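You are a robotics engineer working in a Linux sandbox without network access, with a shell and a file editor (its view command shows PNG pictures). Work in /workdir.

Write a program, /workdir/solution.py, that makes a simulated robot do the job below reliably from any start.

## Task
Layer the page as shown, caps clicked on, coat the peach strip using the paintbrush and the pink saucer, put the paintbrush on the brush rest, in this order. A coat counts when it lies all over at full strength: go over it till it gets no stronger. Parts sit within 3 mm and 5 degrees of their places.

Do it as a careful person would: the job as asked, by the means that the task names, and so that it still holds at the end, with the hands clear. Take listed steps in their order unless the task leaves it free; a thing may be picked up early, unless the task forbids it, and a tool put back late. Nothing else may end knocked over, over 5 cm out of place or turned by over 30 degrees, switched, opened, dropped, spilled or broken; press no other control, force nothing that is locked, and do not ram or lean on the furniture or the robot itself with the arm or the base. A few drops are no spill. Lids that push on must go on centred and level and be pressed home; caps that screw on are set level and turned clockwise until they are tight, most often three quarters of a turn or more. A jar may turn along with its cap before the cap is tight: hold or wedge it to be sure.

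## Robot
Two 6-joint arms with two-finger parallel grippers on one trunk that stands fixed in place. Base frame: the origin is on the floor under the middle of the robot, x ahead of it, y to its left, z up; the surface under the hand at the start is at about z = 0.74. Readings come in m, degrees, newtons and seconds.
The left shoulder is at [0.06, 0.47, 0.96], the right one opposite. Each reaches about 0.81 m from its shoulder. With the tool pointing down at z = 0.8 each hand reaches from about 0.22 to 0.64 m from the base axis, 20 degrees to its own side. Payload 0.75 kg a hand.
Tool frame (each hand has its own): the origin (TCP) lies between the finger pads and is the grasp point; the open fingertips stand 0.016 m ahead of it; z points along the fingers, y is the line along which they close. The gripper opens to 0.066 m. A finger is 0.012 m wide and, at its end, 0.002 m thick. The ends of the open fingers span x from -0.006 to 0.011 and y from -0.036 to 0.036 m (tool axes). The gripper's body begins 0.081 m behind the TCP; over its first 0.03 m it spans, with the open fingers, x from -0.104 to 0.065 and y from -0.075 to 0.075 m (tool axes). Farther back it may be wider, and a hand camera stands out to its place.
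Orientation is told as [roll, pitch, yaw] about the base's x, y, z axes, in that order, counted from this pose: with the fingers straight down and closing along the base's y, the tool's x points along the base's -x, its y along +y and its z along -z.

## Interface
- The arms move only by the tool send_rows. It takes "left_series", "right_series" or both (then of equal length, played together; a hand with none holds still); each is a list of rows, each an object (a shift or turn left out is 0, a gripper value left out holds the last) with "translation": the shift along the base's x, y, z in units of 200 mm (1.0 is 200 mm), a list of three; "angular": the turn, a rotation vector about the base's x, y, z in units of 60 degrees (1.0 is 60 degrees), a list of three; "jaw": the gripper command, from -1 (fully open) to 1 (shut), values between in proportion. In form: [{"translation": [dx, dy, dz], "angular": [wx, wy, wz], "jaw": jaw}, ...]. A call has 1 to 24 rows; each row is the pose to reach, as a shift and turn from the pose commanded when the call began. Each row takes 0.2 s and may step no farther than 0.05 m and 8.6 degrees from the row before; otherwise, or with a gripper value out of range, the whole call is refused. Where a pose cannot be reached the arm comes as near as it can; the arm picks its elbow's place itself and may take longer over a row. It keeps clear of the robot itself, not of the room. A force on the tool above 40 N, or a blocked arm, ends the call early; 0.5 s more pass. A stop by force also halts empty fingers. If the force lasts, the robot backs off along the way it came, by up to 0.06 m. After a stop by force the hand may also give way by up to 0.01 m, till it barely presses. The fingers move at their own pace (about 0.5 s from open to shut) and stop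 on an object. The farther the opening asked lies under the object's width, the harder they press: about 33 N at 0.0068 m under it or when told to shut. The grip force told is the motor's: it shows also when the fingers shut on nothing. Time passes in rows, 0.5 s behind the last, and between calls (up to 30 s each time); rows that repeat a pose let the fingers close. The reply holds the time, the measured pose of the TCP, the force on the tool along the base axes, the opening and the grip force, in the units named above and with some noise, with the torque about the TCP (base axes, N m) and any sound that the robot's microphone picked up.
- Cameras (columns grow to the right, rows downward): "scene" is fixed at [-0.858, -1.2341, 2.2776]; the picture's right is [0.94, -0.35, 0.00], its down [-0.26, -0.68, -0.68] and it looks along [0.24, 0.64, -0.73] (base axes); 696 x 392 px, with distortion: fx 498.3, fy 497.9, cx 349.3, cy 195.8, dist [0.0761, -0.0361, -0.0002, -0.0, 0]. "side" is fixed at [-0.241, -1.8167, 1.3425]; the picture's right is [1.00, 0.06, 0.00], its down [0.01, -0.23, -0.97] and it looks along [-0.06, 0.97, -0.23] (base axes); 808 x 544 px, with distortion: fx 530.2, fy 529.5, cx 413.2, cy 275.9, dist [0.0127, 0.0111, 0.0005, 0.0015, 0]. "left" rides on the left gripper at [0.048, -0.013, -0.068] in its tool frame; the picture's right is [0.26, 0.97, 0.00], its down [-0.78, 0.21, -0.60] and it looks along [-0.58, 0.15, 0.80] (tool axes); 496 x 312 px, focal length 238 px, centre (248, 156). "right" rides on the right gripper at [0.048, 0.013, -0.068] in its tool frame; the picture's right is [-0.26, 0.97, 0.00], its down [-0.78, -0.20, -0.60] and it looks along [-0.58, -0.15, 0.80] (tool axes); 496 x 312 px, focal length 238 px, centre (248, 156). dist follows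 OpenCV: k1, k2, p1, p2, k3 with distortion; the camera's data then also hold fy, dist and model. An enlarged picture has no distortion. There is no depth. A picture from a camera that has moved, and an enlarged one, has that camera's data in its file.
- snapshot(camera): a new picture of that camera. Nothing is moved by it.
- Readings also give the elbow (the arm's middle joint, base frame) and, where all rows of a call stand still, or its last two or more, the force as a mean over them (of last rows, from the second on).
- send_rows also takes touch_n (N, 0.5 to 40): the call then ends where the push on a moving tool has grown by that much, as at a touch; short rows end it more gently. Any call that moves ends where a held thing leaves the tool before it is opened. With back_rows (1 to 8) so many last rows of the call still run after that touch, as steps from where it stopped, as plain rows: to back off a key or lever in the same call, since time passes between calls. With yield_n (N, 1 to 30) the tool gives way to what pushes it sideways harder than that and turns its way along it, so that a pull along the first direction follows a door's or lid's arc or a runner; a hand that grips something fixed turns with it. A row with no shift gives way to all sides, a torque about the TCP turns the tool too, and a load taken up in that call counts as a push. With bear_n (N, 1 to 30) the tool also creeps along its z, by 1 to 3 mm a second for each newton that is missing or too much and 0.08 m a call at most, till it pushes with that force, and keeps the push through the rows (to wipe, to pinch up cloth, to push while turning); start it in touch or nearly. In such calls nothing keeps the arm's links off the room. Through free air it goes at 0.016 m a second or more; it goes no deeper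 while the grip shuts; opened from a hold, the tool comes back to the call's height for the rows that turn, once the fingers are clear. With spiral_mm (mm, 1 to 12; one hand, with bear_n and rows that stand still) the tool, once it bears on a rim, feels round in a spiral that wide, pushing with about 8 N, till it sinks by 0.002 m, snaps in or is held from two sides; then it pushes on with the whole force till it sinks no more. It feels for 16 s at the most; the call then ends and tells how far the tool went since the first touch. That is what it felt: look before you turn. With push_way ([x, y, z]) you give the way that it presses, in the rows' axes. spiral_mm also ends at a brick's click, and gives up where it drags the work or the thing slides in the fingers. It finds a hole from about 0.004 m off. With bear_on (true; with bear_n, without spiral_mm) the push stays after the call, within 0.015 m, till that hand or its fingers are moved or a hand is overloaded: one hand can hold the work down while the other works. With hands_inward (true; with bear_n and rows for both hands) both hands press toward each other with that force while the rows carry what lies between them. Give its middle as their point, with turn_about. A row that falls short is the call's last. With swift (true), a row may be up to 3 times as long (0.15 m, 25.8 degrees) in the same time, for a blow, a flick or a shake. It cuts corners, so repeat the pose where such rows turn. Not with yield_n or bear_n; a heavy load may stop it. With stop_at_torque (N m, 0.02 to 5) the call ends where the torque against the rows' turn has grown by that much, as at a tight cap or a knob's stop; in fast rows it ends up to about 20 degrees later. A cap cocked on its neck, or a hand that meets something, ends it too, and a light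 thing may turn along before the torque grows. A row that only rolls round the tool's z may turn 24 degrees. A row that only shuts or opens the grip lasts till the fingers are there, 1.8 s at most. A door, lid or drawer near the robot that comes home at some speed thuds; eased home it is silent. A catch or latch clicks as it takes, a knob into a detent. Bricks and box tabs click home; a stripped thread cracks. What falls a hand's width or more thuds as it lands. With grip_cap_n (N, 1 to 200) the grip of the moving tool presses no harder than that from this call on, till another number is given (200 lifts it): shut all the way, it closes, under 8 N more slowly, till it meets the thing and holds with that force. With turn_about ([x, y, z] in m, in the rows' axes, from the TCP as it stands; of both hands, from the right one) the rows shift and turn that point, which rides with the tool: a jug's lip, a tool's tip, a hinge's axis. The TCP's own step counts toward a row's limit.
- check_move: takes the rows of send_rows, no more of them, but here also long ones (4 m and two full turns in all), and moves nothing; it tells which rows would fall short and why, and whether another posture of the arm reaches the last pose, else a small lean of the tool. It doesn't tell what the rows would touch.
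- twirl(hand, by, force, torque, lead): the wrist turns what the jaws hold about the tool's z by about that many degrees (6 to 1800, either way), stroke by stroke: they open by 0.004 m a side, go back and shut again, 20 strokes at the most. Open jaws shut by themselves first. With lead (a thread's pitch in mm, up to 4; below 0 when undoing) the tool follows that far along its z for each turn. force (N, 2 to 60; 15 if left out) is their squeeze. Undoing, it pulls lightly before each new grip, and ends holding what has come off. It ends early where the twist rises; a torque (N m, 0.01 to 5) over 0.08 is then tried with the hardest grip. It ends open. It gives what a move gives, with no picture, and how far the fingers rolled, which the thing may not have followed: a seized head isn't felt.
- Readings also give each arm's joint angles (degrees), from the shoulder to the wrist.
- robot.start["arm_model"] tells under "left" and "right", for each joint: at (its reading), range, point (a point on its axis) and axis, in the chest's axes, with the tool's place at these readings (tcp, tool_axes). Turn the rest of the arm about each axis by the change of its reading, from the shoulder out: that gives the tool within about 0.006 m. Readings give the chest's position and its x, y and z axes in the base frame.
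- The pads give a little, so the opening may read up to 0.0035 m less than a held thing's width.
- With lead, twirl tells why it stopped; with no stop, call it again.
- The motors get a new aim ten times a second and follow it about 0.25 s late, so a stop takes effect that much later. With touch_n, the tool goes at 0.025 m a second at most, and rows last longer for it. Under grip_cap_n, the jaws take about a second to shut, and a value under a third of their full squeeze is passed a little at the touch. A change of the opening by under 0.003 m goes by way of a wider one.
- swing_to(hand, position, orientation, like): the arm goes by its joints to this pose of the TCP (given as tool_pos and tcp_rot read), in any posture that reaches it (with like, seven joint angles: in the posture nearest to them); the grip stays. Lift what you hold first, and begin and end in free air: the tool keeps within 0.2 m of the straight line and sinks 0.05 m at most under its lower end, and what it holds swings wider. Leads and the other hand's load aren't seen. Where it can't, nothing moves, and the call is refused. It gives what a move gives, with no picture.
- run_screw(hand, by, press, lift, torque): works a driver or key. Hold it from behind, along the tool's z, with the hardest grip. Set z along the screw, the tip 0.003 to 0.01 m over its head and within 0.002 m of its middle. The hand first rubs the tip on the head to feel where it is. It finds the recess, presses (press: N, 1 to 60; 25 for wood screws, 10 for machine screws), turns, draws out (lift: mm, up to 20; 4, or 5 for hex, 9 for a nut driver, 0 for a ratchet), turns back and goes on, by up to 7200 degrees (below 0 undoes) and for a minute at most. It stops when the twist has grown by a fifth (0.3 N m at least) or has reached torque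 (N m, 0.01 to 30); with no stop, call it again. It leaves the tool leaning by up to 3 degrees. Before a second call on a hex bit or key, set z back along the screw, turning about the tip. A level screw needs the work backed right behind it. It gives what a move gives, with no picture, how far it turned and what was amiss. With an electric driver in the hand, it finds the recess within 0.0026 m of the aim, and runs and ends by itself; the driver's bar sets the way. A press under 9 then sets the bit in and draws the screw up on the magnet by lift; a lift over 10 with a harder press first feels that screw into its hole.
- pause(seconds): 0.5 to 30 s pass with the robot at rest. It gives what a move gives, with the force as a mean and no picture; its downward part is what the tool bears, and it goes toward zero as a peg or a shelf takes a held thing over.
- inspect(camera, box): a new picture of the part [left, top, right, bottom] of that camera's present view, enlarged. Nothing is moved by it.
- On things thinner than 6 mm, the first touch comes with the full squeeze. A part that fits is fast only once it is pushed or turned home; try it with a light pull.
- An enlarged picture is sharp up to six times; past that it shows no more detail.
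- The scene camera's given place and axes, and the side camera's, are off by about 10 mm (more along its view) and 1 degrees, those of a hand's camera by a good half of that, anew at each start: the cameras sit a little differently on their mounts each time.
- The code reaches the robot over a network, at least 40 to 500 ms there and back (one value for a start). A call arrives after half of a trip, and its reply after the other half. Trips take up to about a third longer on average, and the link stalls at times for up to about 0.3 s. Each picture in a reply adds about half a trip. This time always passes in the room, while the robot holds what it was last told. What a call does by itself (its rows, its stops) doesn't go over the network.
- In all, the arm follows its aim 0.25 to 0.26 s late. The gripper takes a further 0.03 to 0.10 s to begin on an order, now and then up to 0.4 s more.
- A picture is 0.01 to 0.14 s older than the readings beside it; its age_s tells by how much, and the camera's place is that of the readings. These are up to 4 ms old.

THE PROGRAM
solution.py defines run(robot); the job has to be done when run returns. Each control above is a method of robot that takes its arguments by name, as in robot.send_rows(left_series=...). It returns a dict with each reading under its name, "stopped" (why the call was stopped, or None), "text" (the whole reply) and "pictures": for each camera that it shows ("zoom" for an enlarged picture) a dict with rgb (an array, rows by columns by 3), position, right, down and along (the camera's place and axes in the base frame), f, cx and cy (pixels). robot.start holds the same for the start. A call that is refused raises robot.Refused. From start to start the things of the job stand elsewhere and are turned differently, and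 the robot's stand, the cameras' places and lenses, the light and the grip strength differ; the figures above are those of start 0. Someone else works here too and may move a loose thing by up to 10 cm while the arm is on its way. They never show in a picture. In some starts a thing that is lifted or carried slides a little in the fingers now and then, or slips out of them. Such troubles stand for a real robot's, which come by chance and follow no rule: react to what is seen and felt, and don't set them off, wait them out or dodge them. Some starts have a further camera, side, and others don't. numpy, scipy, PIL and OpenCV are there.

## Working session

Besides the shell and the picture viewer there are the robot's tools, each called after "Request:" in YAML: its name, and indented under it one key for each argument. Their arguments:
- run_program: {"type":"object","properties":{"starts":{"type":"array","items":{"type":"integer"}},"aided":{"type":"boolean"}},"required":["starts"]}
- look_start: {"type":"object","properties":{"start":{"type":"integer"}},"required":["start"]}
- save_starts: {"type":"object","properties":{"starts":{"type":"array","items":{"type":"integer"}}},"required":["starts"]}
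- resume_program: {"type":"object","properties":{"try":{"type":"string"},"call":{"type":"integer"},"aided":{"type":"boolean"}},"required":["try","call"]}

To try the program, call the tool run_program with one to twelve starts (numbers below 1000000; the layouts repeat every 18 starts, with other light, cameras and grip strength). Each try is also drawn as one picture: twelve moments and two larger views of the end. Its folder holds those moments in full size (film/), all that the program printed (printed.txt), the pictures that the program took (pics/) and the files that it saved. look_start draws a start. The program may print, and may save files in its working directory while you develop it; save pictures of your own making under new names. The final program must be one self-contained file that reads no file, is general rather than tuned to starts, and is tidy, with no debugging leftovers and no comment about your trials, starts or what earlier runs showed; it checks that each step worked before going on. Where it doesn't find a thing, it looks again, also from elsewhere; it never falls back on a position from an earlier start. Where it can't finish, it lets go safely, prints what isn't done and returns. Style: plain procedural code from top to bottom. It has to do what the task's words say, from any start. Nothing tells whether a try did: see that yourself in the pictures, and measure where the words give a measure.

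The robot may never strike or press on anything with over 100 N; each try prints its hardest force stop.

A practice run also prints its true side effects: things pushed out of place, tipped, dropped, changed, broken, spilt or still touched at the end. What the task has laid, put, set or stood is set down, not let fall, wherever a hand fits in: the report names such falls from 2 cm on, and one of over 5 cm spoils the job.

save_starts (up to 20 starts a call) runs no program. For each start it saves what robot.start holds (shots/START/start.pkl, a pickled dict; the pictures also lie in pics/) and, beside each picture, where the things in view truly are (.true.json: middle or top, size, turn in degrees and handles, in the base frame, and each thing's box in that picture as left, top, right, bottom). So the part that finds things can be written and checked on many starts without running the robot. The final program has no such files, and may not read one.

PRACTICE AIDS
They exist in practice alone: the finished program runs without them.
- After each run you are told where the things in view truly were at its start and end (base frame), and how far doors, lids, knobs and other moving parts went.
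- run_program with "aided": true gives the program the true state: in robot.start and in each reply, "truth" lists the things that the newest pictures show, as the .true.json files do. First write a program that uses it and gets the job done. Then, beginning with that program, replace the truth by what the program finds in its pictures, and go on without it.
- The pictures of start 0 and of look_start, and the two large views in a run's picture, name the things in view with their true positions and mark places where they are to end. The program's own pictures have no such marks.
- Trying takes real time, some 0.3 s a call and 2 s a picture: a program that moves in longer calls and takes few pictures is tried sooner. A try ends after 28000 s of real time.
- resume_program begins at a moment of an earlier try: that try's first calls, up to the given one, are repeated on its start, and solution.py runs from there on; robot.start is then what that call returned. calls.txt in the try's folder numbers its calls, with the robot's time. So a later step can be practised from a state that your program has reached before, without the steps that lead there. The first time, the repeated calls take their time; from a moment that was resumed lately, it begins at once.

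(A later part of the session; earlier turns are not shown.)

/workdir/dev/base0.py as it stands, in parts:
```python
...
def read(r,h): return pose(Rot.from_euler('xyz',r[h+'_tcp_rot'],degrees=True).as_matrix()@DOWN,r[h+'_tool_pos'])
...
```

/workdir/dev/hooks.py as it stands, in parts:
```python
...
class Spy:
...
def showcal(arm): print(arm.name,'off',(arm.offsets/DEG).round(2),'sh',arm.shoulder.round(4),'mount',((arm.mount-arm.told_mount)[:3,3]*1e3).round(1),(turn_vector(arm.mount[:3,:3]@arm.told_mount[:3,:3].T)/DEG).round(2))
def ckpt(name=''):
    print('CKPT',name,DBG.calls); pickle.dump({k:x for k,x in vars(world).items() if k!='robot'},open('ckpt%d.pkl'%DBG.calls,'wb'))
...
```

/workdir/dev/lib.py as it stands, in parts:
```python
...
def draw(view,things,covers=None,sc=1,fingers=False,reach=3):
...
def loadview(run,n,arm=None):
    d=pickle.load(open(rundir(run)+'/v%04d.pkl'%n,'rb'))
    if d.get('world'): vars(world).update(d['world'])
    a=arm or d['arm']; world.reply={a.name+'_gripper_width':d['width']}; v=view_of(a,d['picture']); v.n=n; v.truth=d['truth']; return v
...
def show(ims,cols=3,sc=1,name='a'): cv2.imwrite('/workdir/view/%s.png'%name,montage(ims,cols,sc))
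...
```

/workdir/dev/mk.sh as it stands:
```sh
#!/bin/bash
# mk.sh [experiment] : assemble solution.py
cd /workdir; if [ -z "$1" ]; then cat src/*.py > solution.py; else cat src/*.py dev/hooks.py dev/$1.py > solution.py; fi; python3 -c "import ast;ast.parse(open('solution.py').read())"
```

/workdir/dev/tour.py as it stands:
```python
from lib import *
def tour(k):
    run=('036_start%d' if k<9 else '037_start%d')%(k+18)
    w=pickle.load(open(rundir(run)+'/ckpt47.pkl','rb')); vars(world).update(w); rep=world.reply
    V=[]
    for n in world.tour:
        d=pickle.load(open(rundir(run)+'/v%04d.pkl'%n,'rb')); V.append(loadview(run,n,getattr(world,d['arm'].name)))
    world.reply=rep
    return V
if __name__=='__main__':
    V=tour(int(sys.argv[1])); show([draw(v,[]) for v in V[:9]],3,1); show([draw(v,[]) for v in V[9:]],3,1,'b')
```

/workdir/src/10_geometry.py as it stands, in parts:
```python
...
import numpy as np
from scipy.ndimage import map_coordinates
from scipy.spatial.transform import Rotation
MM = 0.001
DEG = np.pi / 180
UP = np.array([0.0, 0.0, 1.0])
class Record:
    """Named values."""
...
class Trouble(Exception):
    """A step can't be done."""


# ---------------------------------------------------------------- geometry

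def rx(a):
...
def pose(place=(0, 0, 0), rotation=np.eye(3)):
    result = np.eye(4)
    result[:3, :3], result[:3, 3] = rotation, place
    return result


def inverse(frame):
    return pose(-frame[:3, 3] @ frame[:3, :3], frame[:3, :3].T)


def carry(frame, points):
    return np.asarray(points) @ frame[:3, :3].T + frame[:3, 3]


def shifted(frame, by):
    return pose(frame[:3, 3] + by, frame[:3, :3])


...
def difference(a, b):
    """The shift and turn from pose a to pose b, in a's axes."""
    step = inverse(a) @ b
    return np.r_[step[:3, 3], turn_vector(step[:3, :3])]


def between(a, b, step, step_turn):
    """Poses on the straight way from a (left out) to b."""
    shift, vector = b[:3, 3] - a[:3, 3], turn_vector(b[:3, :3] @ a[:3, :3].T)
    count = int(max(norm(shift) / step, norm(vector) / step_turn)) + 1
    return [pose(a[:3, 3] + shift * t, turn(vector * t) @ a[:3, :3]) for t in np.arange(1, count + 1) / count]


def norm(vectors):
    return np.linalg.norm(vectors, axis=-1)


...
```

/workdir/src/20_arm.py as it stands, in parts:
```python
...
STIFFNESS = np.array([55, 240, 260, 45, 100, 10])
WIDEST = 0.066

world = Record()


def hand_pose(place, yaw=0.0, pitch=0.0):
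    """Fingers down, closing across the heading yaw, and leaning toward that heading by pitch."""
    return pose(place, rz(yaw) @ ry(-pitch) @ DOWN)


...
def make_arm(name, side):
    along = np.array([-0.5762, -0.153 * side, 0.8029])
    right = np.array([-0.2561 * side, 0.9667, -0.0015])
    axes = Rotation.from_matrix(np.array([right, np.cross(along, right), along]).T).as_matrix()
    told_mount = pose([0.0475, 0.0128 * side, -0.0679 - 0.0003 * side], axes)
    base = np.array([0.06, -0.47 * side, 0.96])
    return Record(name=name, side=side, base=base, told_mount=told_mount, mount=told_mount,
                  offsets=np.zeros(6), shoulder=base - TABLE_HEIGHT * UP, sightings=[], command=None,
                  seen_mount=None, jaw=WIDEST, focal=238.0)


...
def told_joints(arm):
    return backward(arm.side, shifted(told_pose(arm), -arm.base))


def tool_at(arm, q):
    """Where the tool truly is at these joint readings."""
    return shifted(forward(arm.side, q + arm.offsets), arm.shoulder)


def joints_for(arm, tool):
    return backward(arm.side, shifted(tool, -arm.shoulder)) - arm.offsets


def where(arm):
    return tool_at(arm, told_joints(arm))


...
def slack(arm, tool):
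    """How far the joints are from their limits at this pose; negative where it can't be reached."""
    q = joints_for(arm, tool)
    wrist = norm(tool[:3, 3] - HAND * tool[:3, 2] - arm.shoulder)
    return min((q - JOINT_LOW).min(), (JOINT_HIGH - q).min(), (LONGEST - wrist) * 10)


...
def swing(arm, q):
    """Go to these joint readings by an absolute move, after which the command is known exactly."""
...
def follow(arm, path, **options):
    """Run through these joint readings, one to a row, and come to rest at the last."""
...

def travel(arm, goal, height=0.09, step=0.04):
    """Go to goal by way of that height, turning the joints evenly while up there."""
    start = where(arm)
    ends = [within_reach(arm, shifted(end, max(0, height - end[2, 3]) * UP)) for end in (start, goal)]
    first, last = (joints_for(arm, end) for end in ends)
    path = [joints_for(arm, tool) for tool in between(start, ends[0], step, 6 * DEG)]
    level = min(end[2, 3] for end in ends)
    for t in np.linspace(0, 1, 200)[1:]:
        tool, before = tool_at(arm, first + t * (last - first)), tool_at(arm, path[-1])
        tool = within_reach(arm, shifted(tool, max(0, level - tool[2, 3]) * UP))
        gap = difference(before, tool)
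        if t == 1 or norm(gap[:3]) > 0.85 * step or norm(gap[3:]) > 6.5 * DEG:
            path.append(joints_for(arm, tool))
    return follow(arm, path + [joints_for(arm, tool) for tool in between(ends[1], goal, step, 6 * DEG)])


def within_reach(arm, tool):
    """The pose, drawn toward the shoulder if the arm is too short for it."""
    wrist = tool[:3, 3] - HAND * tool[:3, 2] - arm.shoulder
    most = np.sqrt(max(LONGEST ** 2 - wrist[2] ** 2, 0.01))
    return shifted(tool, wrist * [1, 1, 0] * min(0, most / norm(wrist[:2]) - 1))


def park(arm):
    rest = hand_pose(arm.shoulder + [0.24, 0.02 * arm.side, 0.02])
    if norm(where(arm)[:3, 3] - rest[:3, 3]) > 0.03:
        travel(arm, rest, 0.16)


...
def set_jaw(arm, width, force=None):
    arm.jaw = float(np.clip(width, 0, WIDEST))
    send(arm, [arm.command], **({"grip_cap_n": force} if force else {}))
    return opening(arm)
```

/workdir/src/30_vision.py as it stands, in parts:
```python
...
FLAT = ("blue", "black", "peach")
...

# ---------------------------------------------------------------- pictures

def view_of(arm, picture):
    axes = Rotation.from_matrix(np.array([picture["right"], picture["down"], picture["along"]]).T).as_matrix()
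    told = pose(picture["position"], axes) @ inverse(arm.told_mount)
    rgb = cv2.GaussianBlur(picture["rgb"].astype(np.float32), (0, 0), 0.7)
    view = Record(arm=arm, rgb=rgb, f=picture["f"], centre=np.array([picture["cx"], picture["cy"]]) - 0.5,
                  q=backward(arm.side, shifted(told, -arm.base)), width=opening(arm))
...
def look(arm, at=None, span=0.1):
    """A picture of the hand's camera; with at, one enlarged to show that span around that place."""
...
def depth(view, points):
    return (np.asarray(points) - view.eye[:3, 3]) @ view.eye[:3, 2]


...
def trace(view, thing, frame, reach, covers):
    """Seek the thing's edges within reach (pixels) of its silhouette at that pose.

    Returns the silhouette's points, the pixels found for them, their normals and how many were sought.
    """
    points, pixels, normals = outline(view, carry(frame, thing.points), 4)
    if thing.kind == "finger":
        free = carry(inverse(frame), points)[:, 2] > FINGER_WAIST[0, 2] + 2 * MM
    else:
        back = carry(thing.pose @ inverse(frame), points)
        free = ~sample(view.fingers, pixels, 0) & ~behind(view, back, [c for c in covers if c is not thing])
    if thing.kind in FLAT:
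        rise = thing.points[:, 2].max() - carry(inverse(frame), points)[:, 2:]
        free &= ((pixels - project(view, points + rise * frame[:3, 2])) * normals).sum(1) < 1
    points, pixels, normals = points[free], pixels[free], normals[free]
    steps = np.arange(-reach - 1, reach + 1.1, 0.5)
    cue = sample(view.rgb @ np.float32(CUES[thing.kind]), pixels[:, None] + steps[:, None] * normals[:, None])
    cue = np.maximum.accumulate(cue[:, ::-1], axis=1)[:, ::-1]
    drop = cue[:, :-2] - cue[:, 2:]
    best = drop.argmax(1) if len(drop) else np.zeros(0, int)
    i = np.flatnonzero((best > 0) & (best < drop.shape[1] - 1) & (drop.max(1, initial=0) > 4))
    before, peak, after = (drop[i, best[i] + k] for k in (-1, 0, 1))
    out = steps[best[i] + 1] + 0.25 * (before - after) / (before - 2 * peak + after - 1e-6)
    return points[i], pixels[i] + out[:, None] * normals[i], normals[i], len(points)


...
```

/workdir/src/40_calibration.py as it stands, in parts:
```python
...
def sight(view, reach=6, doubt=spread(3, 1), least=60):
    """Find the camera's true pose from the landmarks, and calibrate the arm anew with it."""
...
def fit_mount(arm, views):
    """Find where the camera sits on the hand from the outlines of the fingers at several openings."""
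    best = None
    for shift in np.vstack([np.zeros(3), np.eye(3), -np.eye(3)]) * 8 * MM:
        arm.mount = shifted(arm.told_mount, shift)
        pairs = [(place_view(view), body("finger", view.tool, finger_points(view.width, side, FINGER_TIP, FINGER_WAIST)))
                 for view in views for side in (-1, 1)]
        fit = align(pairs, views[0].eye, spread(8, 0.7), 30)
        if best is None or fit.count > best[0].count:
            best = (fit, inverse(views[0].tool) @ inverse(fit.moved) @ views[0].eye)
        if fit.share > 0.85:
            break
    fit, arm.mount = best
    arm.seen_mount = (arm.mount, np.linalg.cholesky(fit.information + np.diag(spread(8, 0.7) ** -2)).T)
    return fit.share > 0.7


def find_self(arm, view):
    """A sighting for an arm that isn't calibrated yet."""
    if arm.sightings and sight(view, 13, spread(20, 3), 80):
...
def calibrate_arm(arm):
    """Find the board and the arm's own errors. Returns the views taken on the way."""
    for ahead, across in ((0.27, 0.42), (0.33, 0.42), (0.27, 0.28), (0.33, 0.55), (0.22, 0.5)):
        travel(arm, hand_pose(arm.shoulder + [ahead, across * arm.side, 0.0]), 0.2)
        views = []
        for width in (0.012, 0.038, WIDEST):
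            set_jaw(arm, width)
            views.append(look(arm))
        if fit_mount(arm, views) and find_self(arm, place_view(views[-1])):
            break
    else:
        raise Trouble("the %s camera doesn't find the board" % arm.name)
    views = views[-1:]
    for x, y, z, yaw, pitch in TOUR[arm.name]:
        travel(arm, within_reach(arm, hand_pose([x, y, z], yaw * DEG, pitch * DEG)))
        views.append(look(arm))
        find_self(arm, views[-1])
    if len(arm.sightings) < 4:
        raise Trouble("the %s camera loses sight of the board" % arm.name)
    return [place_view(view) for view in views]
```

View /workdir/view/a.png

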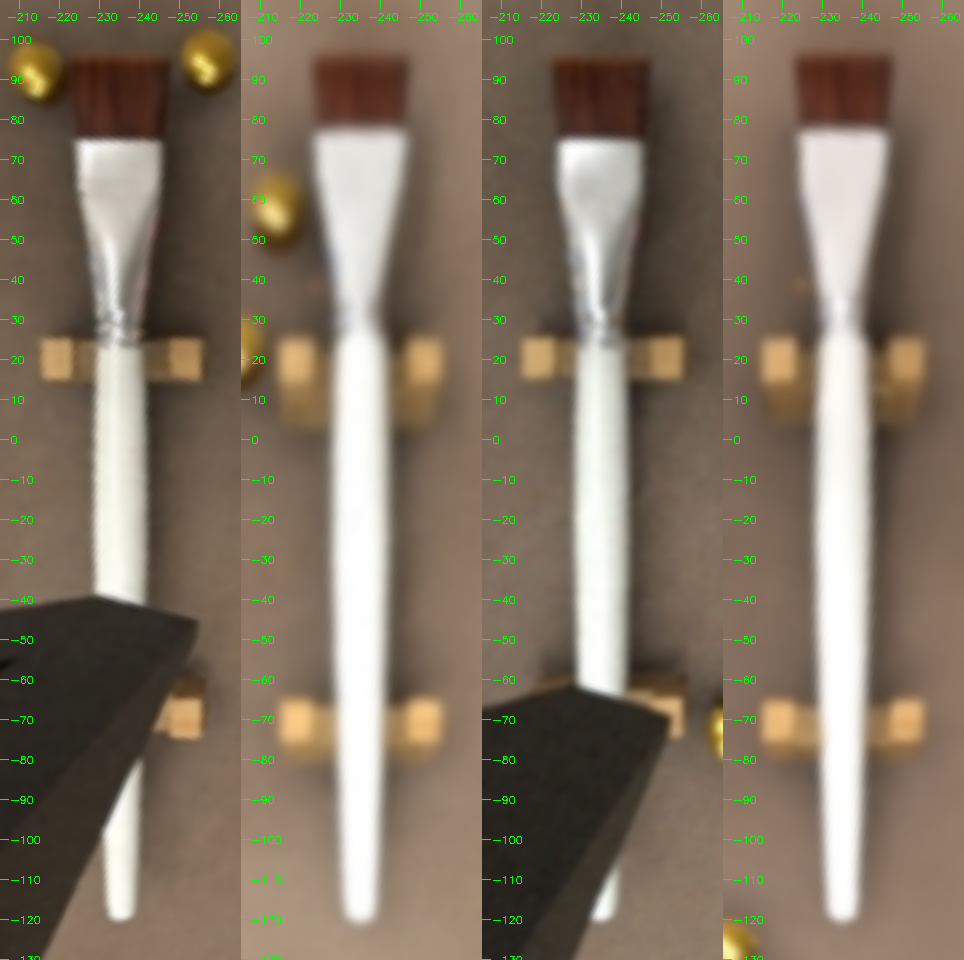

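View /workdir/view/b.png

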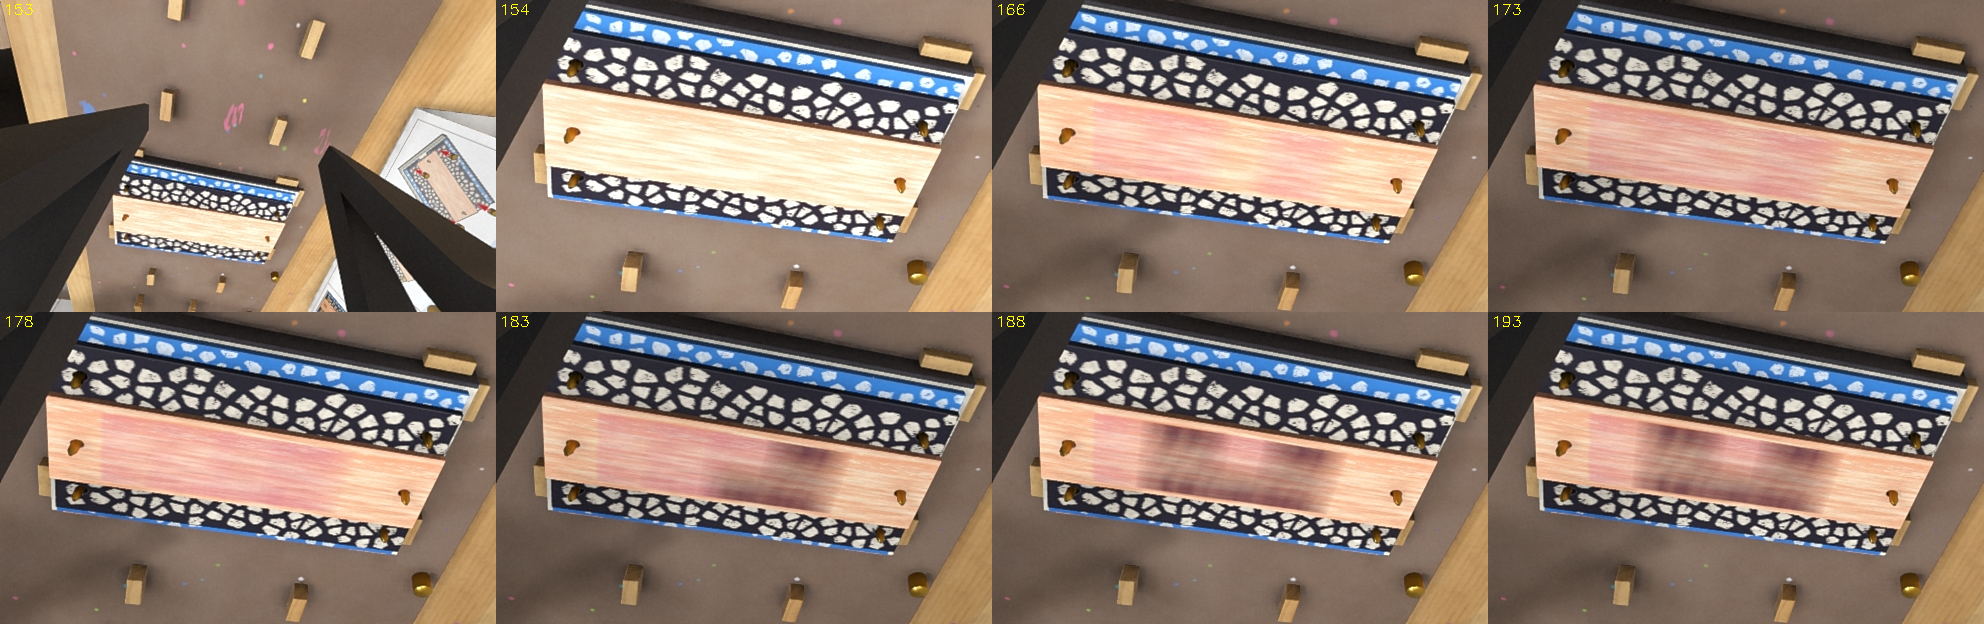

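```bash
cd /workdir; cp -r src dev/src_v1; python3 - <<'E'
import re
v=open('src/30_vision.py').read()
i=v.index('# ---------------------------------------------------------------- pictures')
v='\n\n'+v[i:]
v=v.replace('''# ---------------------------------------------------------------- pictures
''','''# ---------------------------------------------------------------- pictures

CUES = {"page": (0, 0, 0.7), "board": (-0.8, -0.8, 1.0), "blue": (-0.8, 0, 0.8), "peach": (0.9, 0, -0.35),
        "black": (0, -0.3, -0.7), "cap": (0.2, 0.4, -1.2), "post": (0.2, 0.4, -1.2), "finger": (-0.4, -0.4, -0.2),
        "handle": (0.1, 0, 0.6), "ferrule": (0.1, 0, 0.6), "paint": (0.4, -1.0, 0.6)}

''')
v=v.replace('if thing.kind in FLAT:','if thing.kind in STRIP_WIDTH:').replace('    return fit\n\n\n\ndef locate_held','    return fit\n\n\ndef locate_held')
open('src/30_vision.py','w').write(v)
a=open('src/20_arm.py').read()
i=a.index('def travel('); j=a.index('def within_reach')
a=a[:i]+'''def travel(arm, goal, step=0.035):
    """Go to goal just above all that stands in the way, turning the joints evenly."""
    heights, points = relief(arm.held)[-1] * bool(arm.sightings), hand_points(arm.jaw)
    if arm.held:
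        points = np.vstack([points, carry(inverse(arm.grip), arm.held.points)])

    def lift(tool):
        return max(0, HEADROOM - height_over(heights, carry(tool, points)).min())

    start = where(arm)
    first, last = (joints_for(arm, within_reach(arm, shifted(end, lift(end) * UP))) for end in (start, goal))
    count = int(abs(last - first) @ [0.8, 0.8, 0.6, 0.4, 0.4, 0.2] / 0.008) + 2
    tools = [tool_at(arm, q) for q in np.linspace(first, last, count)]
    lifts = uniform_filter1d(maximum_filter1d([lift(tool) for tool in tools], 13), 7)
    tools = [within_reach(arm, shifted(tool, by * UP)) for tool, by in zip(tools, lifts)]
    path = between(start, tools[0], step, 6 * DEG) + tools[:1] * int(tools[0][2, 3] > start[2, 3] + 5 * MM)
    for tool in tools[1:-1]:
        gap = difference(path[-1], tool)
        if norm(gap[:3]) > 0.8 * step or norm(gap[3:]) > 6 * DEG:
            path.append(tool)
    path += tools[-1:] * int(tools[-1][2, 3] > goal[2, 3] + 5 * MM) + tools[-1:] + between(tools[-1], goal, step, 6 * DEG)
    return follow(arm, [joints_for(arm, tool) for tool in path])


'''+a[j:]
a=a.replace("        travel(arm, rest, 0.16)","        travel(arm, rest)").replace("WIDEST = 0.066\n\nworld = Record()\n","WIDEST = 0.066\nHEADROOM = 0.012\n")
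a=a.replace("seen_mount=None, jaw=WIDEST, focal=238.0)","seen_mount=None, jaw=WIDEST, focal=238.0, held=None, grip=None)")
open('src/20_arm.py','w').write(a)
g=open('src/10_geometry.py').read()
g=g.replace("from scipy.ndimage import map_coordinates","from scipy.ndimage import map_coordinates, maximum_filter1d, uniform_filter1d")
g=g.replace('''    """A step can't be done."""
''','''    """A step can't be done."""


world = Record()
''')
open('src/10_geometry.py','w').write(g)
c=open('src/40_calibration.py').read()
c=c.replace("0.0]), 0.2)","0.0]))")
open('src/40_calibration.py','w').write(c)
E
cat > src/15_things.py <<'E'


# ---------------------------------------------------------------- the things

def block(size, spacing=0.02):
    """Points on the top and bottom of a box that stands on its origin."""
    xs, ys = (np.linspace(-side / 2, side / 2, 2 + int(side / spacing)) for side in size[:2])
    return np.array([(x, y, z) for x in xs for y in ys for z in (0, size[2])])


def turned(profile, sides=24):
    """Points of a round thing, from pairs of radius and height in mm."""
    angles = np.arange(sides) * 2 * np.pi / sides
    return np.array([(r * np.cos(a), r * np.sin(a), z) for r, z in profile for a in angles]) * MM


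def rod(sections):
    """Points of a thing along x, from its sections: place, half width and half height in mm."""
    angles = np.arange(12) * np.pi / 6
    return np.array([(x, wide * np.cos(a), high * np.sin(a)) for x, wide, high in sections for a in angles]) * MM


def body(kind, frame, points, **more):
    return Record(kind=kind, pose=frame, points=points, **more)


BOARD_TOP, PAGE_TOP, LAYER = 0.009, 0.021, 0.004
POST_X, POST_Y, POST_FREE = 0.086, 0.040, 0.008
STRIP_LENGTH = 0.2
STRIP_WIDTH = {"blue": 0.056, "black": 0.036, "peach": 0.058}
SUPPLY = (("blue", -0.15), ("blue", 0.225), ("black", 0.305), ("black", 0.375), ("peach", 0.138))
LAYERS = (("blue", POST_Y, 0), ("blue", -POST_Y, 0), ("black", -POST_Y, 1), ("black", POST_Y, 1), ("peach", 0.0, 2))
POSTS = ((1, 1, 2), (1, -1, 2), (-1, 1, 2), (-1, -1, 2), (1, 0, 3), (-1, 0, 3))
CAP = turned(((7, -6), (7, 3), (4.6, 4.9), (2, 6)))
HANDLE = rod([(x, r, r) for x, r in ((-96, 3.5), (-80, 4.4), (-60, 5.3), (-40, 5.9), (-20, 6.3), (0, 6.5), (20, 6.4), (48, 5.6))])
FERRULE = rod(((60, 6.2, 5), (80, 8.8, 3.8), (97, 10.7, 2.5)))
BRISTLES = rod(((98, 11, 2.5), (118, 12, 1.5)))
BRUSH = np.vstack([HANDLE, FERRULE, BRISTLES])
BRUSH_TIP = np.array([0.118, 0, 0])
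ON_REST = pose([-0.024, -0.235, 0.030])
SAUCER = turned(((34, -6), (40, 6.5)))
POOL = turned(((32, 4),))
LEAFLET_FOOT, LEAFLET_SLOPE, LEAFLET_SIDE, LEAFLET_TOP = 0.18, 2.0, 0.36, 0.28

FINGER_TIP = np.array([[-1.2, 0, 16], [-1.2, 2, 16], [8.4, 0, 16], [8.4, 1.6, 16]]) * MM
FINGER_WAIST = np.array([[-11.4, 2.8, -12], [-11.4, 12, -12], [13.9, 2.8, -12], [13.9, 14.1, -12]]) * MM
FINGER_ROOT = np.array([[-21, 4, -36], [-21, 24, -36], [19.5, 4, -36], [19.5, 25, -36],
                        [-28, 4, -56], [-28, 27, -56], [26, 4, -56], [26, 27, -56]]) * MM
PAD_MIDDLE = 3.6 * MM
HAND_BODY = np.vstack([block((0.169, 0.15, 0.03)) + [-0.0195, 0, -0.111], block((0.13, 0.11, 0.06)) + [0, 0, -0.2],
                       block((0.02, 0.05, 0.02)) + [0.048, 0, -0.081]])

CELL, CORNER, CELLS = 0.002, np.array([-0.5, -0.9]), np.array([550, 900])
ROOMS = np.array([0, 2, 4, 6, 10, 14]) * MM


def lay_out_board():
    world.board = body("board", pose(), block((0.3, 0.84, BOARD_TOP), 0.08))
    world.page = body("page", pose([0, -0.0015, PAGE_TOP]), block((0.21, 0.143, 0), 0.05))
    world.strips = [body(kind, pose([0, y, PAGE_TOP]), block((STRIP_LENGTH, STRIP_WIDTH[kind], LAYER)), laid=False)
                    for kind, y in SUPPLY]
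    world.posts = [body("post", pose([x * POST_X, y * POST_Y, PAGE_TOP + layers * LAYER]),
                        turned(((2.5, 0), (2.5, 6), (1.2, 8)), 12), cap=None) for x, y, layers in POSTS]
    boxes = [((0, 0), (0.232, 0.168, PAGE_TOP))]
    boxes += [((x, y), (0.014, STRIP_WIDTH[kind] - 0.014, PAGE_TOP)) for kind, y in SUPPLY for x in (-0.05, 0.05)]
    boxes += [((x, ON_REST[1, 3] + y), (0.011, wide, high)) for x in (-0.07, 0.02)
              for y, wide, high in ((0, 0.04, 0.025), (-0.016, 0.008, 0.033), (0.016, 0.008, 0.033))]
    world.fixtures = [body("block", pose([x, y, 0]), block(size, 1)) for (x, y), size in boxes]
    world.caps, world.brush, world.saucer = [], None, None


def things():
    known = [world.board, *world.fixtures, *world.posts, *world.strips, *world.caps, world.brush, world.saucer]
    return [thing for thing in known if thing]


def finger_points(width, side, *parts):
    return (np.vstack(parts) + [0, width / 2, 0]) * [1, side, 1]


def hand_points(width):
    """Points all over the hand; those far from the fingertips stand out by a margin."""
    sections = np.vstack([np.linspace(FINGER_TIP, FINGER_WAIST, 9), np.linspace(FINGER_WAIST, FINGER_ROOT[:4], 4)[1:],
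                          FINGER_ROOT[None, 4:]])
    finger = np.concatenate([sections, (sections[:, :2] + sections[:, 2:]) / 2], axis=1).reshape(-1, 3)
    return np.vstack([finger_points(width, -1, finger), finger_points(width, 1, finger), HAND_BODY + [0, 0, 4 * MM]])


def cells(points):
    return np.clip(np.round((np.asarray(points)[..., :2] - CORNER) / CELL), 0, CELLS - 1).astype(np.int32)


def relief(*without):
    """Maps of how high things stand over the table, with the things widened by each of ROOMS."""
    parts = []
    for thing in things():
        if thing not in without:
            points, along = carry(thing.pose, thing.points), thing.points[:, 0]
            cuts = np.unique(along) if thing.kind in ("brush", *STRIP_WIDTH) else (-1, 1)
            parts += [points[(along >= a) & (along <= b)] for a, b in zip(cuts, cuts[1:])]
    heights = np.zeros(CELLS, np.float32)
    for part in sorted(parts, key=lambda part: part[:, 2].max()):
        cv2.fillConvexPoly(heights, cv2.convexHull(cells(part)[:, ::-1].copy()), float(part[:, 2].max()))
    xs, ys = (CORNER[i] + CELL * np.arange(CELLS[i]) for i in (0, 1))
    leaflet = np.outer(np.clip((xs - LEAFLET_FOOT) * LEAFLET_SLOPE, 0, LEAFLET_TOP), abs(ys) < LEAFLET_SIDE)
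    heights = np.maximum(heights, leaflet, dtype=np.float32)
    discs = [cv2.getStructuringElement(cv2.MORPH_ELLIPSE, (2 * round(r / CELL) + 1,) * 2) for r in ROOMS]
    return np.array([cv2.dilate(heights, disc) for disc in discs])


def height_at(heights, points):
    at = cells(points)
    return heights[..., at[..., 0], at[..., 1]]


def height_over(heights, points):
    return points[..., 2] - height_at(heights, points)


def room(heights, points):
    """How far these points could shift sideways without meeting anything; negative where they already do."""
    return ROOMS[(height_over(heights, points) > 0).all(-1)].max(initial=-1)
E
cat > dev/t15.py <<'E'
from tour import *
V=tour(0); lay_out_board(); t=time.time(); H=relief(); print(time.time()-t, len(hand_points(.03)))
v=loadview('033',153); v2=loadview('033',154); lay_out_board()
show([draw(v,world.fixtures,sc=2),draw(v2,world.fixtures+world.posts,sc=2)],2)
E
cd dev; python3 t15.py
```

```text
0.019640684127807617 472
```

View /workdir/view/a.png

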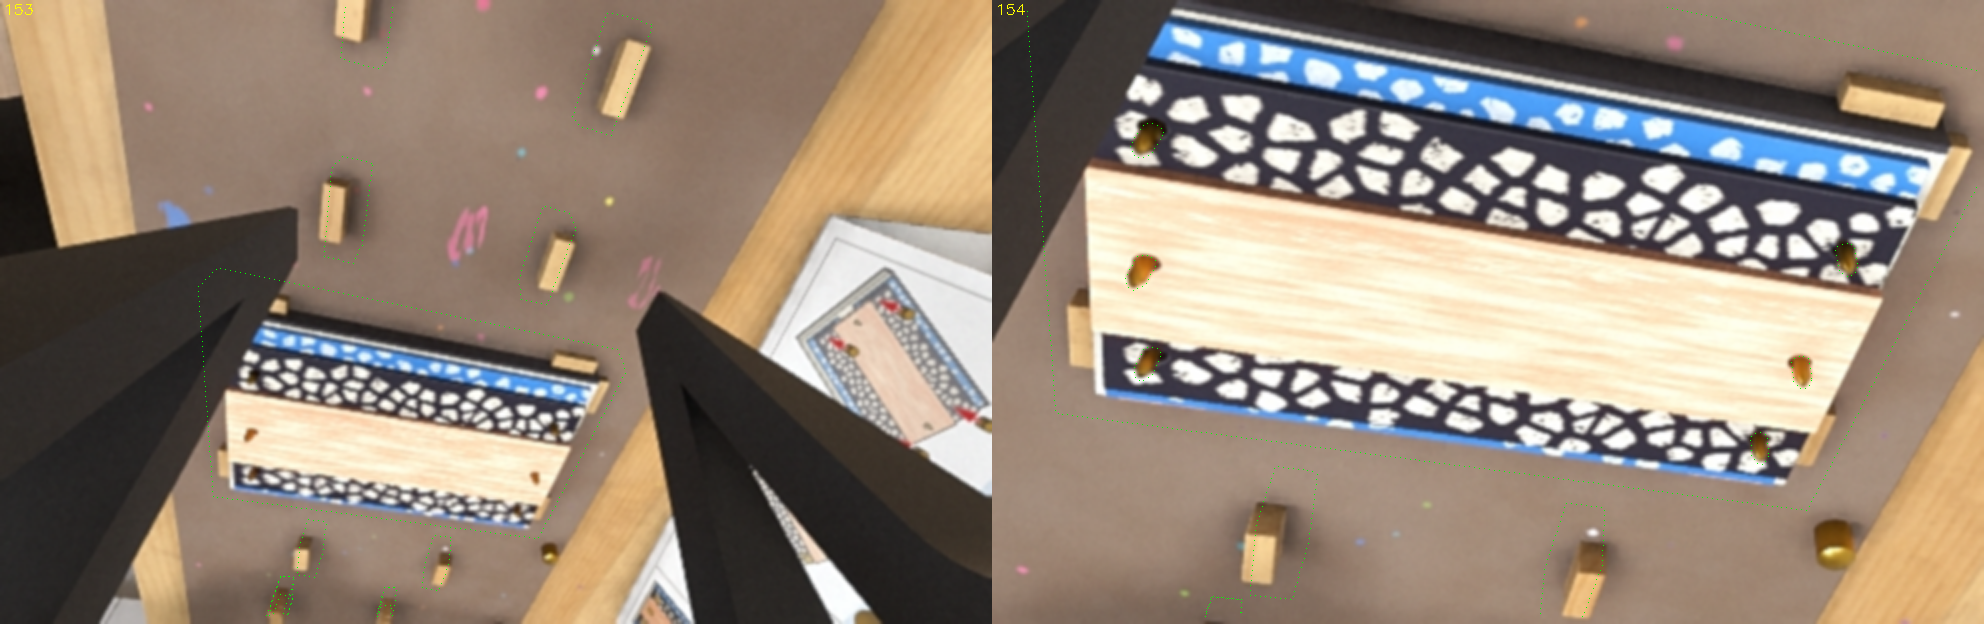

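```bash
cd /workdir; sed -i 's/(0.014, STRIP_WIDTH\[kind\] - 0.014, PAGE_TOP)) for kind, y in SUPPLY for x in (-0.05, 0.05)/(0.01, STRIP_WIDTH[kind] - 0.02, PAGE_TOP)) for kind, y in SUPPLY for x in (-0.052, 0.052)/' src/15_things.py
cat > src/50_find.py <<'E'


# ---------------------------------------------------------------- finding things

def brassiness(rgb):
    yellow = np.minimum(rgb[..., 1], 0.8 * rgb[..., 0])
    return (yellow - rgb[..., 2]) / (yellow + 12)


def sight_line(view, pixel, heights, above):
    """Where the ray through this pixel first comes that near to the ground."""
    ray = view.eye[:3, :3] @ np.r_[(pixel - view.centre) / view.f, 1]
    points = view.eye[:3, 3] + np.arange(0.03, 0.6, 0.001)[:, None] * ray / norm(ray)
    low = np.flatnonzero(height_over(heights, points) < above)
    return points[low[0]] if len(low) else None


def on_table(place):
    return -0.24 < place[0] < 0.26 and -0.63 < place[1] < 0.6


def brass_spots(view):
    """Places in this view where there may be a loose cap."""
    heights = relief(world.brush, world.saucer, *world.caps, *world.posts, *world.fixtures[1:])[0]
    brass = brassiness(view.rgb)
    around = cv2.medianBlur((brass.clip(0, 1) * 255).astype(np.uint8), 41) / 255
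    mask = cv2.morphologyEx(np.uint8((brass > 0.42) & (brass > around + 0.1) & ~view.fingers), cv2.MORPH_CLOSE, np.ones((5, 5)))
    _, _, stats, middles = cv2.connectedComponentsWithStats(mask)
    spots = []
    for (_, _, wide, high, area), middle in zip(stats[1:], middles[1:]):
        place = sight_line(view, middle, heights, 6.5 * MM)
        if place is not None and on_table(place) and min(norm(p.pose[:2, 3] - place[:2]) for p in world.posts) > 0.011:
            size = view.f * 0.014 / depth(view, place)
            if size > 8 and area > 0.15 * size ** 2 and max(wide, high) < 3 * size:
                spots.append(place)
    return spots
E
cat > dev/x18.py <<'E'
_fs=find_self
def find_self(arm,view):
    ok=_fs(arm,view)
    if arm.name=='right' and len(arm.sightings)>2:
        for p in brass_spots(view):
            if sum(norm(p-s)<.012 for s in world.seen)<2: world.seen.append(p); look(arm,p,.1)
    return ok
def run(robot):
    import io,contextlib
    world.robot=Spy(robot); world.reply=robot.start; lay_out_board(); world.seen=[]
    world.left,world.right=L,R=make_arm('left',-1),make_arm('right',1)
    T=robot.start['truth']
    with contextlib.redirect_stdout(open('log.txt','w')):
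        for arm in (L,R): swing(arm,told_joints(arm))
        park(L); v=calibrate_arm(R); showcal(R)
        J=np.array([t['centre'] for t in T if 'journal' in t['name']][0]); J[2]=.74
        lay={(.49,.1):[(-168,-282,6),(-183,-386,6)],(.44,.05):[(169,-159,6),(171,-336,6),(10,-97,15)],(.54,.05):[(15,-427,7),(-180,-338,6)],(.44,0):[(158,-164,7),(-158,-367,6)],(.54,.15):[(-176,-141,6),(-109,-256,15)]}[tuple(J[:2].round(2))]
        set_jaw(R,.03)
        for c in lay:
            c=np.array(c)*MM; a=np.arctan2(*(c-R.shoulder)[1::-1])
            for yaw,p in ((0,0),(0,35),(70,-30),(-70,30)):
                g=shifted(hand_pose(c,a+yaw*DEG,p*DEG)@pose([-.0036,0,-.012]),.04*UP)
                if slack(R,g)>0 and room(relief(),carry(g,hand_points(.03)))>0:
                    travel(R,g); sight(look(R)); look(R,c,.1)
    ckpt()
E
dev/mk.sh x18
```

```text
(no output)
```

Request:
run_program:
  starts: [26,8,28,3,7,31]
  aided: true

```text
start 26: the program ran to its end; ended at 65 s after 58 calls; force stops 0; side effects: none; picture: runs/038_start26/film.png
truly, at the start (base frame, m): blue strip middle [0.44, 0.275, 0.763], turned -90.0 degrees; blue strip middle [0.44, -0.1, 0.763], turned -90.0 degrees; black strip middle [0.44, 0.355, 0.763], turned -90.0 degrees; black strip middle [0.44, 0.425, 0.763], turned -90.0 degrees; peach strip middle [0.44, 0.188, 0.763], turned -90.0 degrees; post cap middle [0.342, -0.16, 0.755], turned -129.0 degrees; post cap middle [0.609, -0.109, 0.746], turned -122.0 degrees; post cap middle [0.45, -0.047, 0.755], turned -80.0 degrees; post cap middle [0.611, -0.286, 0.746], turned -39.0 degrees; paintbrush middle [0.509, -0.177, 0.764], turned 2.0 degrees; pink saucer middle [0.523, -0.314, 0.755], turned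 86.0 degrees; brush rest top [0.415, -0.185, 0.765], turned 90.0 degrees; journal with brass posts middle [0.44, 0.05, 0.765], turned -90.0 degrees; brown work board middle [0.44, 0.05, 0.755], turned -90.0 degrees
truly, at the end (base frame, m): blue strip middle [0.44, 0.275, 0.763], turned -90.0 degrees; blue strip middle [0.44, -0.1, 0.763], turned -90.0 degrees; black strip middle [0.44, 0.355, 0.763], turned -90.0 degrees; black strip middle [0.44, 0.425, 0.763], turned -90.0 degrees; peach strip middle [0.44, 0.188, 0.763], turned -90.0 degrees; post cap middle [0.342, -0.16, 0.755], turned -129.0 degrees; post cap middle [0.609, -0.109, 0.746], turned -122.0 degrees; post cap middle [0.45, -0.047, 0.755], turned -80.0 degrees; paintbrush middle [0.509, -0.177, 0.764], turned 2.0 degrees; pink saucer middle [0.523, -0.314, 0.755], turned 86.0 degrees; brush rest top [0.415, -0.185, 0.765], turned 90.0 degrees; journal with brass posts middle [0.44, 0.05, 0.765], turned -90.0 degrees; brown work board middle [0.44, 0.05, 0.755], turned -90.0 degrees; paintbrush bristles middle [0.612, -0.174, 0.75], turned to 0.1 degrees (shut -45.0, open 45.0); leaflet middle [0.793, -0.074, 0.873], turned -94.0 degrees
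truly, parts that move: paintbrush bristles turns from -45 (shut) to 45 (open) degrees: 0.1 at the start, 0.1 to 0.1 on the way, 0.1 at the end
CKPT  58

start 8: the program ran to its end; ended at 97 s after 58 calls; force stops 0; side effects: none; picture: runs/038_start8/film.png
truly, at the start (base frame, m): blue strip middle [0.44, 0.275, 0.763], turned -90.0 degrees; blue strip middle [0.44, -0.1, 0.763], turned -90.0 degrees; black strip middle [0.44, 0.355, 0.763], turned -90.0 degrees; black strip middle [0.44, 0.425, 0.763], turned -90.0 degrees; peach strip middle [0.44, 0.188, 0.763], turned -90.0 degrees; post cap middle [0.342, -0.16, 0.755], turned -129.0 degrees; post cap middle [0.609, -0.109, 0.746], turned -122.0 degrees; post cap middle [0.45, -0.047, 0.755], turned -80.0 degrees; post cap middle [0.611, -0.286, 0.746], turned -39.0 degrees; post cap middle [0.5, -0.435, 0.746], turned -55.0 degrees; post cap middle [0.442, -0.427, 0.746], turned 128.0 degrees; paintbrush middle [0.509, -0.177, 0.764], turned 2.0 degrees; pink saucer middle [0.523, -0.314, 0.755], turned 86.0 degrees; brush rest top [0.415, -0.185, 0.765], turned 90.0 degrees; journal with brass posts middle [0.44, 0.05, 0.765], turned -90.0 degrees; brown work board middle [0.44, 0.05, 0.755], turned -90.0 degrees
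truly, at the end (base frame, m): blue strip middle [0.44, 0.275, 0.763], turned -90.0 degrees; blue strip middle [0.44, -0.1, 0.763], turned -90.0 degrees; black strip middle [0.44, 0.355, 0.763], turned -90.0 degrees; black strip middle [0.44, 0.425, 0.763], turned -90.0 degrees; peach strip middle [0.44, 0.188, 0.763], turned -90.0 degrees; post cap middle [0.342, -0.16, 0.755], turned -129.0 degrees; post cap middle [0.609, -0.109, 0.746], turned -122.0 degrees; post cap middle [0.45, -0.047, 0.755], turned -80.0 degrees; post cap middle [0.611, -0.286, 0.746], turned -39.0 degrees; post cap middle [0.5, -0.435, 0.746], turned -55.0 degrees; post cap middle [0.442, -0.427, 0.746], turned 128.0 degrees; paintbrush middle [0.509, -0.177, 0.764], turned 2.0 degrees; pink saucer middle [0.523, -0.314, 0.755], turned 86.0 degrees; brush rest top [0.415, -0.185, 0.765], turned 90.0 degrees; journal with brass posts middle [0.44, 0.05, 0.765], turned -90.0 degrees; brown work board middle [0.44, 0.05, 0.755], turned -90.0 degrees
truly, parts that move: paintbrush bristles turns from -45 (shut) to 45 (open) degrees: 0.1 at the start, 0.1 to 0.1 on the way, 0.1 at the end
CKPT  58

start 28: the program ran to its end; ended at 79 s after 60 calls; force stops 0; side effects: none; picture: runs/038_start28/film.png
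truly, at the start (base frame, m): blue strip middle [0.49, 0.325, 0.763], turned -90.0 degrees; blue strip middle [0.49, -0.05, 0.763], turned -90.0 degrees; black strip middle [0.49, 0.405, 0.763], turned -90.0 degrees; black strip middle [0.49, 0.475, 0.763], turned -90.0 degrees; peach strip middle [0.49, 0.238, 0.763], turned -90.0 degrees; post cap middle [0.605, -0.196, 0.755], turned 157.0 degrees; post cap middle [0.307, -0.286, 0.746], turned 145.0 degrees; post cap middle [0.426, -0.168, 0.755], turned 41.0 degrees; post cap middle [0.363, 0.017, 0.755], turned -173.0 degrees; post cap middle [0.557, 0.001, 0.755], turned -44.0 degrees; post cap middle [0.322, -0.182, 0.746], turned -65.0 degrees; paintbrush middle [0.467, -0.135, 0.77], turned 0.0 degrees; pink saucer middle [0.441, -0.41, 0.746], turned -107.0 degrees; brush rest top [0.465, -0.135, 0.765], turned 90.0 degrees; journal with brass posts middle [0.49, 0.1, 0.765], turned -90.0 degrees; brown work board middle [0.49, 0.1, 0.755], turned -90.0 degrees
truly, at the end (base frame, m): blue strip middle [0.49, 0.325, 0.763], turned -90.0 degrees; blue strip middle [0.49, -0.05, 0.763], turned -90.0 degrees; black strip middle [0.49, 0.405, 0.763], turned -90.0 degrees; black strip middle [0.49, 0.475, 0.763], turned -90.0 degrees; peach strip middle [0.49, 0.238, 0.763], turned -90.0 degrees; post cap middle [0.605, -0.196, 0.755], turned 157.0 degrees; post cap middle [0.307, -0.286, 0.746], turned 145.0 degrees; post cap middle [0.426, -0.168, 0.755], turned 41.0 degrees; post cap middle [0.322, -0.182, 0.746], turned -65.0 degrees; paintbrush middle [0.467, -0.135, 0.77], turned 0.0 degrees; pink saucer middle [0.441, -0.41, 0.746], turned -107.0 degrees; brush rest top [0.465, -0.135, 0.765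], turned 90.0 degrees; paintbrush bristles middle [0.572, -0.135, 0.771], turned to 0.1 degrees (shut -45.0, open 45.0); journal with brass posts middle [0.49, 0.1, 0.765], turned -90.0 degrees; brown work board middle [0.49, 0.1, 0.755], turned -90.0 degrees
truly, parts that move: paintbrush bristles turns from -45 (shut) to 45 (open) degrees: 0.1 at the start, 0.1 to 0.1 on the way, 0.1 at the end
CKPT  60

start 3: the program ran to its end; ended at 86 s after 63 calls; force stops 0; side effects: none; picture: runs/038_start3/film.png
truly, at the start (base frame, m): blue strip middle [0.54, 0.275, 0.763], turned -90.0 degrees; blue strip middle [0.54, -0.1, 0.763], turned -90.0 degrees; black strip middle [0.54, 0.355, 0.763], turned -90.0 degrees; black strip middle [0.54, 0.425, 0.763], turned -90.0 degrees; peach strip middle [0.54, 0.188, 0.763], turned -90.0 degrees; post cap middle [0.416, -0.14, 0.755], turned 175.0 degrees; paintbrush middle [0.517, -0.187, 0.756], turned -36.0 degrees; pink saucer middle [0.665, -0.299, 0.755], turned 25.0 degrees; brush rest top [0.515, -0.185, 0.765], turned 90.0 degrees; journal with brass posts middle [0.54, 0.05, 0.765], turned -90.0 degrees; brown work board middle [0.54, 0.05, 0.755], turned -90.0 degrees
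truly, at the end (base frame, m): blue strip middle [0.54, 0.275, 0.763], turned -90.0 degrees; blue strip middle [0.54, -0.1, 0.763], turned -90.0 degrees; black strip middle [0.54, 0.355, 0.763], turned -90.0 degrees; black strip middle [0.54, 0.425, 0.763], turned -90.0 degrees; peach strip middle [0.54, 0.188, 0.763], turned -90.0 degrees; post cap middle [0.529, -0.465, 0.746], turned -116.0 degrees; post cap middle [0.36, -0.288, 0.746], turned 61.0 degrees; post cap middle [0.416, -0.14, 0.755], turned 175.0 degrees; paintbrush middle [0.517, -0.187, 0.756], turned -36.0 degrees; pink saucer middle [0.665, -0.299, 0.755], turned 25.0 degrees; brush rest top [0.515, -0.185, 0.765], turned 90.0 degrees; paintbrush bristles middle [0.602, -0.249, 0.754], turned to 0.1 degrees (shut -45.0, open 45.0); journal with brass posts middle [0.54, 0.05, 0.765], turned -90.0 degrees; brown work board middle [0.54, 0.05, 0.755], turned -90.0 degrees
truly, parts that move: paintbrush bristles turns from -45 (shut) to 45 (open) degrees: 0.1 at the start, 0.1 to 0.1 on the way, 0.1 at the end
CKPT  63

start 7: the program ran to its end; ended at 66 s after 57 calls; force stops 0; side effects: none; picture: runs/038_start7/film.png
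truly, at the start (base frame, m): blue strip middle [0.44, 0.225, 0.763], turned -90.0 degrees; blue strip middle [0.44, -0.15, 0.763], turned -90.0 degrees; black strip middle [0.44, 0.305, 0.763], turned -90.0 degrees; black strip middle [0.44, 0.375, 0.763], turned -90.0 degrees; peach strip middle [0.44, 0.138, 0.763], turned -90.0 degrees; post cap middle [0.282, -0.367, 0.746], turned -81.0 degrees; post cap middle [0.27, -0.086, 0.746], turned 153.0 degrees; post cap middle [0.435, -0.28, 0.755], turned 103.0 degrees; post cap middle [0.501, -0.371, 0.755], turned -179.0 degrees; post cap middle [0.258, -0.231, 0.746], turned 174.0 degrees; paintbrush middle [0.507, -0.237, 0.768], turned -178.0 degrees; pink saucer middle [0.536, -0.257, 0.755], turned -26.0 degrees; brush rest top [0.415, -0.235, 0.765], turned 90.0 degrees; journal with brass posts middle [0.44, 0.0, 0.765], turned -90.0 degrees; brown work board middle [0.44, 0.0, 0.755], turned -90.0 degrees; paintbrush bristles middle [0.403, -0.241, 0.774], turned to 0.1 degrees (shut -45.0, open 45.0)
truly, at the end (base frame, m): blue strip middle [0.44, 0.225, 0.763], turned -90.0 degrees; blue strip middle [0.44, -0.15, 0.763], turned -90.0 degrees; black strip middle [0.44, 0.305, 0.763], turned -90.0 degrees; black strip middle [0.44, 0.375, 0.763], turned -90.0 degrees; peach strip middle [0.44, 0.138, 0.763], turned -90.0 degrees; post cap middle [0.282, -0.367, 0.746], turned -81.0 degrees; post cap middle [0.27, -0.086, 0.746], turned 153.0 degrees; post cap middle [0.435, -0.28, 0.755], turned 103.0 degrees; post cap middle [0.501, -0.371, 0.755], turned -179.0 degrees; post cap middle [0.258, -0.231, 0.746], turned 174.0 degrees; paintbrush middle [0.507, -0.237, 0.768], turned -178.0 degrees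; pink saucer middle [0.536, -0.257, 0.755], turned -26.0 degrees; brush rest top [0.415, -0.235, 0.765], turned 90.0 degrees; paintbrush bristles middle [0.403, -0.241, 0.774], turned to 0.1 degrees (shut -45.0, open 45.0); journal with brass posts middle [0.44, 0.0, 0.765], turned -90.0 degrees; brown work board middle [0.44, 0.0, 0.755], turned -90.0 degrees
truly, parts that move: paintbrush bristles turns from -45 (shut) to 45 (open) degrees: 0.1 at the start, 0.1 to 0.1 on the way, 0.1 at the end
CKPT  57

start 31: the program ran to its end; ended at 69 s after 53 calls; force stops 0; side effects: none; picture: runs/038_start31/film.png
truly, at the start (base frame, m): blue strip middle [0.54, 0.375, 0.763], turned -90.0 degrees; blue strip middle [0.54, 0.0, 0.763], turned -90.0 degrees; black strip middle [0.54, 0.455, 0.763], turned -90.0 degrees; black strip middle [0.54, 0.525, 0.763], turned -90.0 degrees; peach strip middle [0.54, 0.288, 0.763], turned -90.0 degrees; post cap middle [0.364, 0.009, 0.746], turned 94.0 degrees; post cap middle [0.425, -0.262, 0.755], turned 142.0 degrees; post cap middle [0.362, 0.115, 0.746], turned -33.0 degrees; post cap middle [0.431, -0.106, 0.755], turned 98.0 degrees; post cap middle [0.561, -0.125, 0.755], turned -168.0 degrees; paintbrush middle [0.482, -0.06, 0.768], turned -38.0 degrees; pink saucer middle [0.573, -0.202, 0.755], turned -112.0 degrees; brush rest top [0.515, -0.085, 0.765], turned 90.0 degrees; paintbrush bristles middle [0.564, -0.125, 0.764], turned to -0.3 degrees (shut -45.0, open 45.0); journal with brass posts middle [0.54, 0.15, 0.765], turned -90.0 degrees
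truly, at the end (base frame, m): blue strip middle [0.54, 0.375, 0.763], turned -90.0 degrees; blue strip middle [0.54, 0.0, 0.763], turned -90.0 degrees; black strip middle [0.54, 0.455, 0.763], turned -90.0 degrees; black strip middle [0.54, 0.525, 0.763], turned -90.0 degrees; peach strip middle [0.54, 0.288, 0.763], turned -90.0 degrees; post cap middle [0.482, -0.067, 0.755], turned -96.0 degrees; post cap middle [0.364, 0.009, 0.746], turned 94.0 degrees; post cap middle [0.425, -0.262, 0.755], turned 142.0 degrees; post cap middle [0.362, 0.115, 0.746], turned -33.0 degrees; post cap middle [0.431, -0.106, 0.755], turned 98.0 degrees; post cap middle [0.561, -0.125, 0.755], turned -168.0 degrees; paintbrush middle [0.482, -0.06, 0.768], turned -38.0 degrees; pink saucer middle [0.573, -0.202, 0.755], turned -112.0 degrees; brush rest top [0.515, -0.085, 0.765], turned 90.0 degrees; paintbrush bristles middle [0.564, -0.125, 0.764], turned to -0.3 degrees (shut -45.0, open 45.0); journal with brass posts middle [0.54, 0.15, 0.765], turned -90.0 degrees
truly, parts that move: paintbrush bristles turns from -45 (shut) to 45 (open) degrees: -0.3 at the start, -0.3 to -0.3 on the way, -0.3 at the end
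CKPT  53
```

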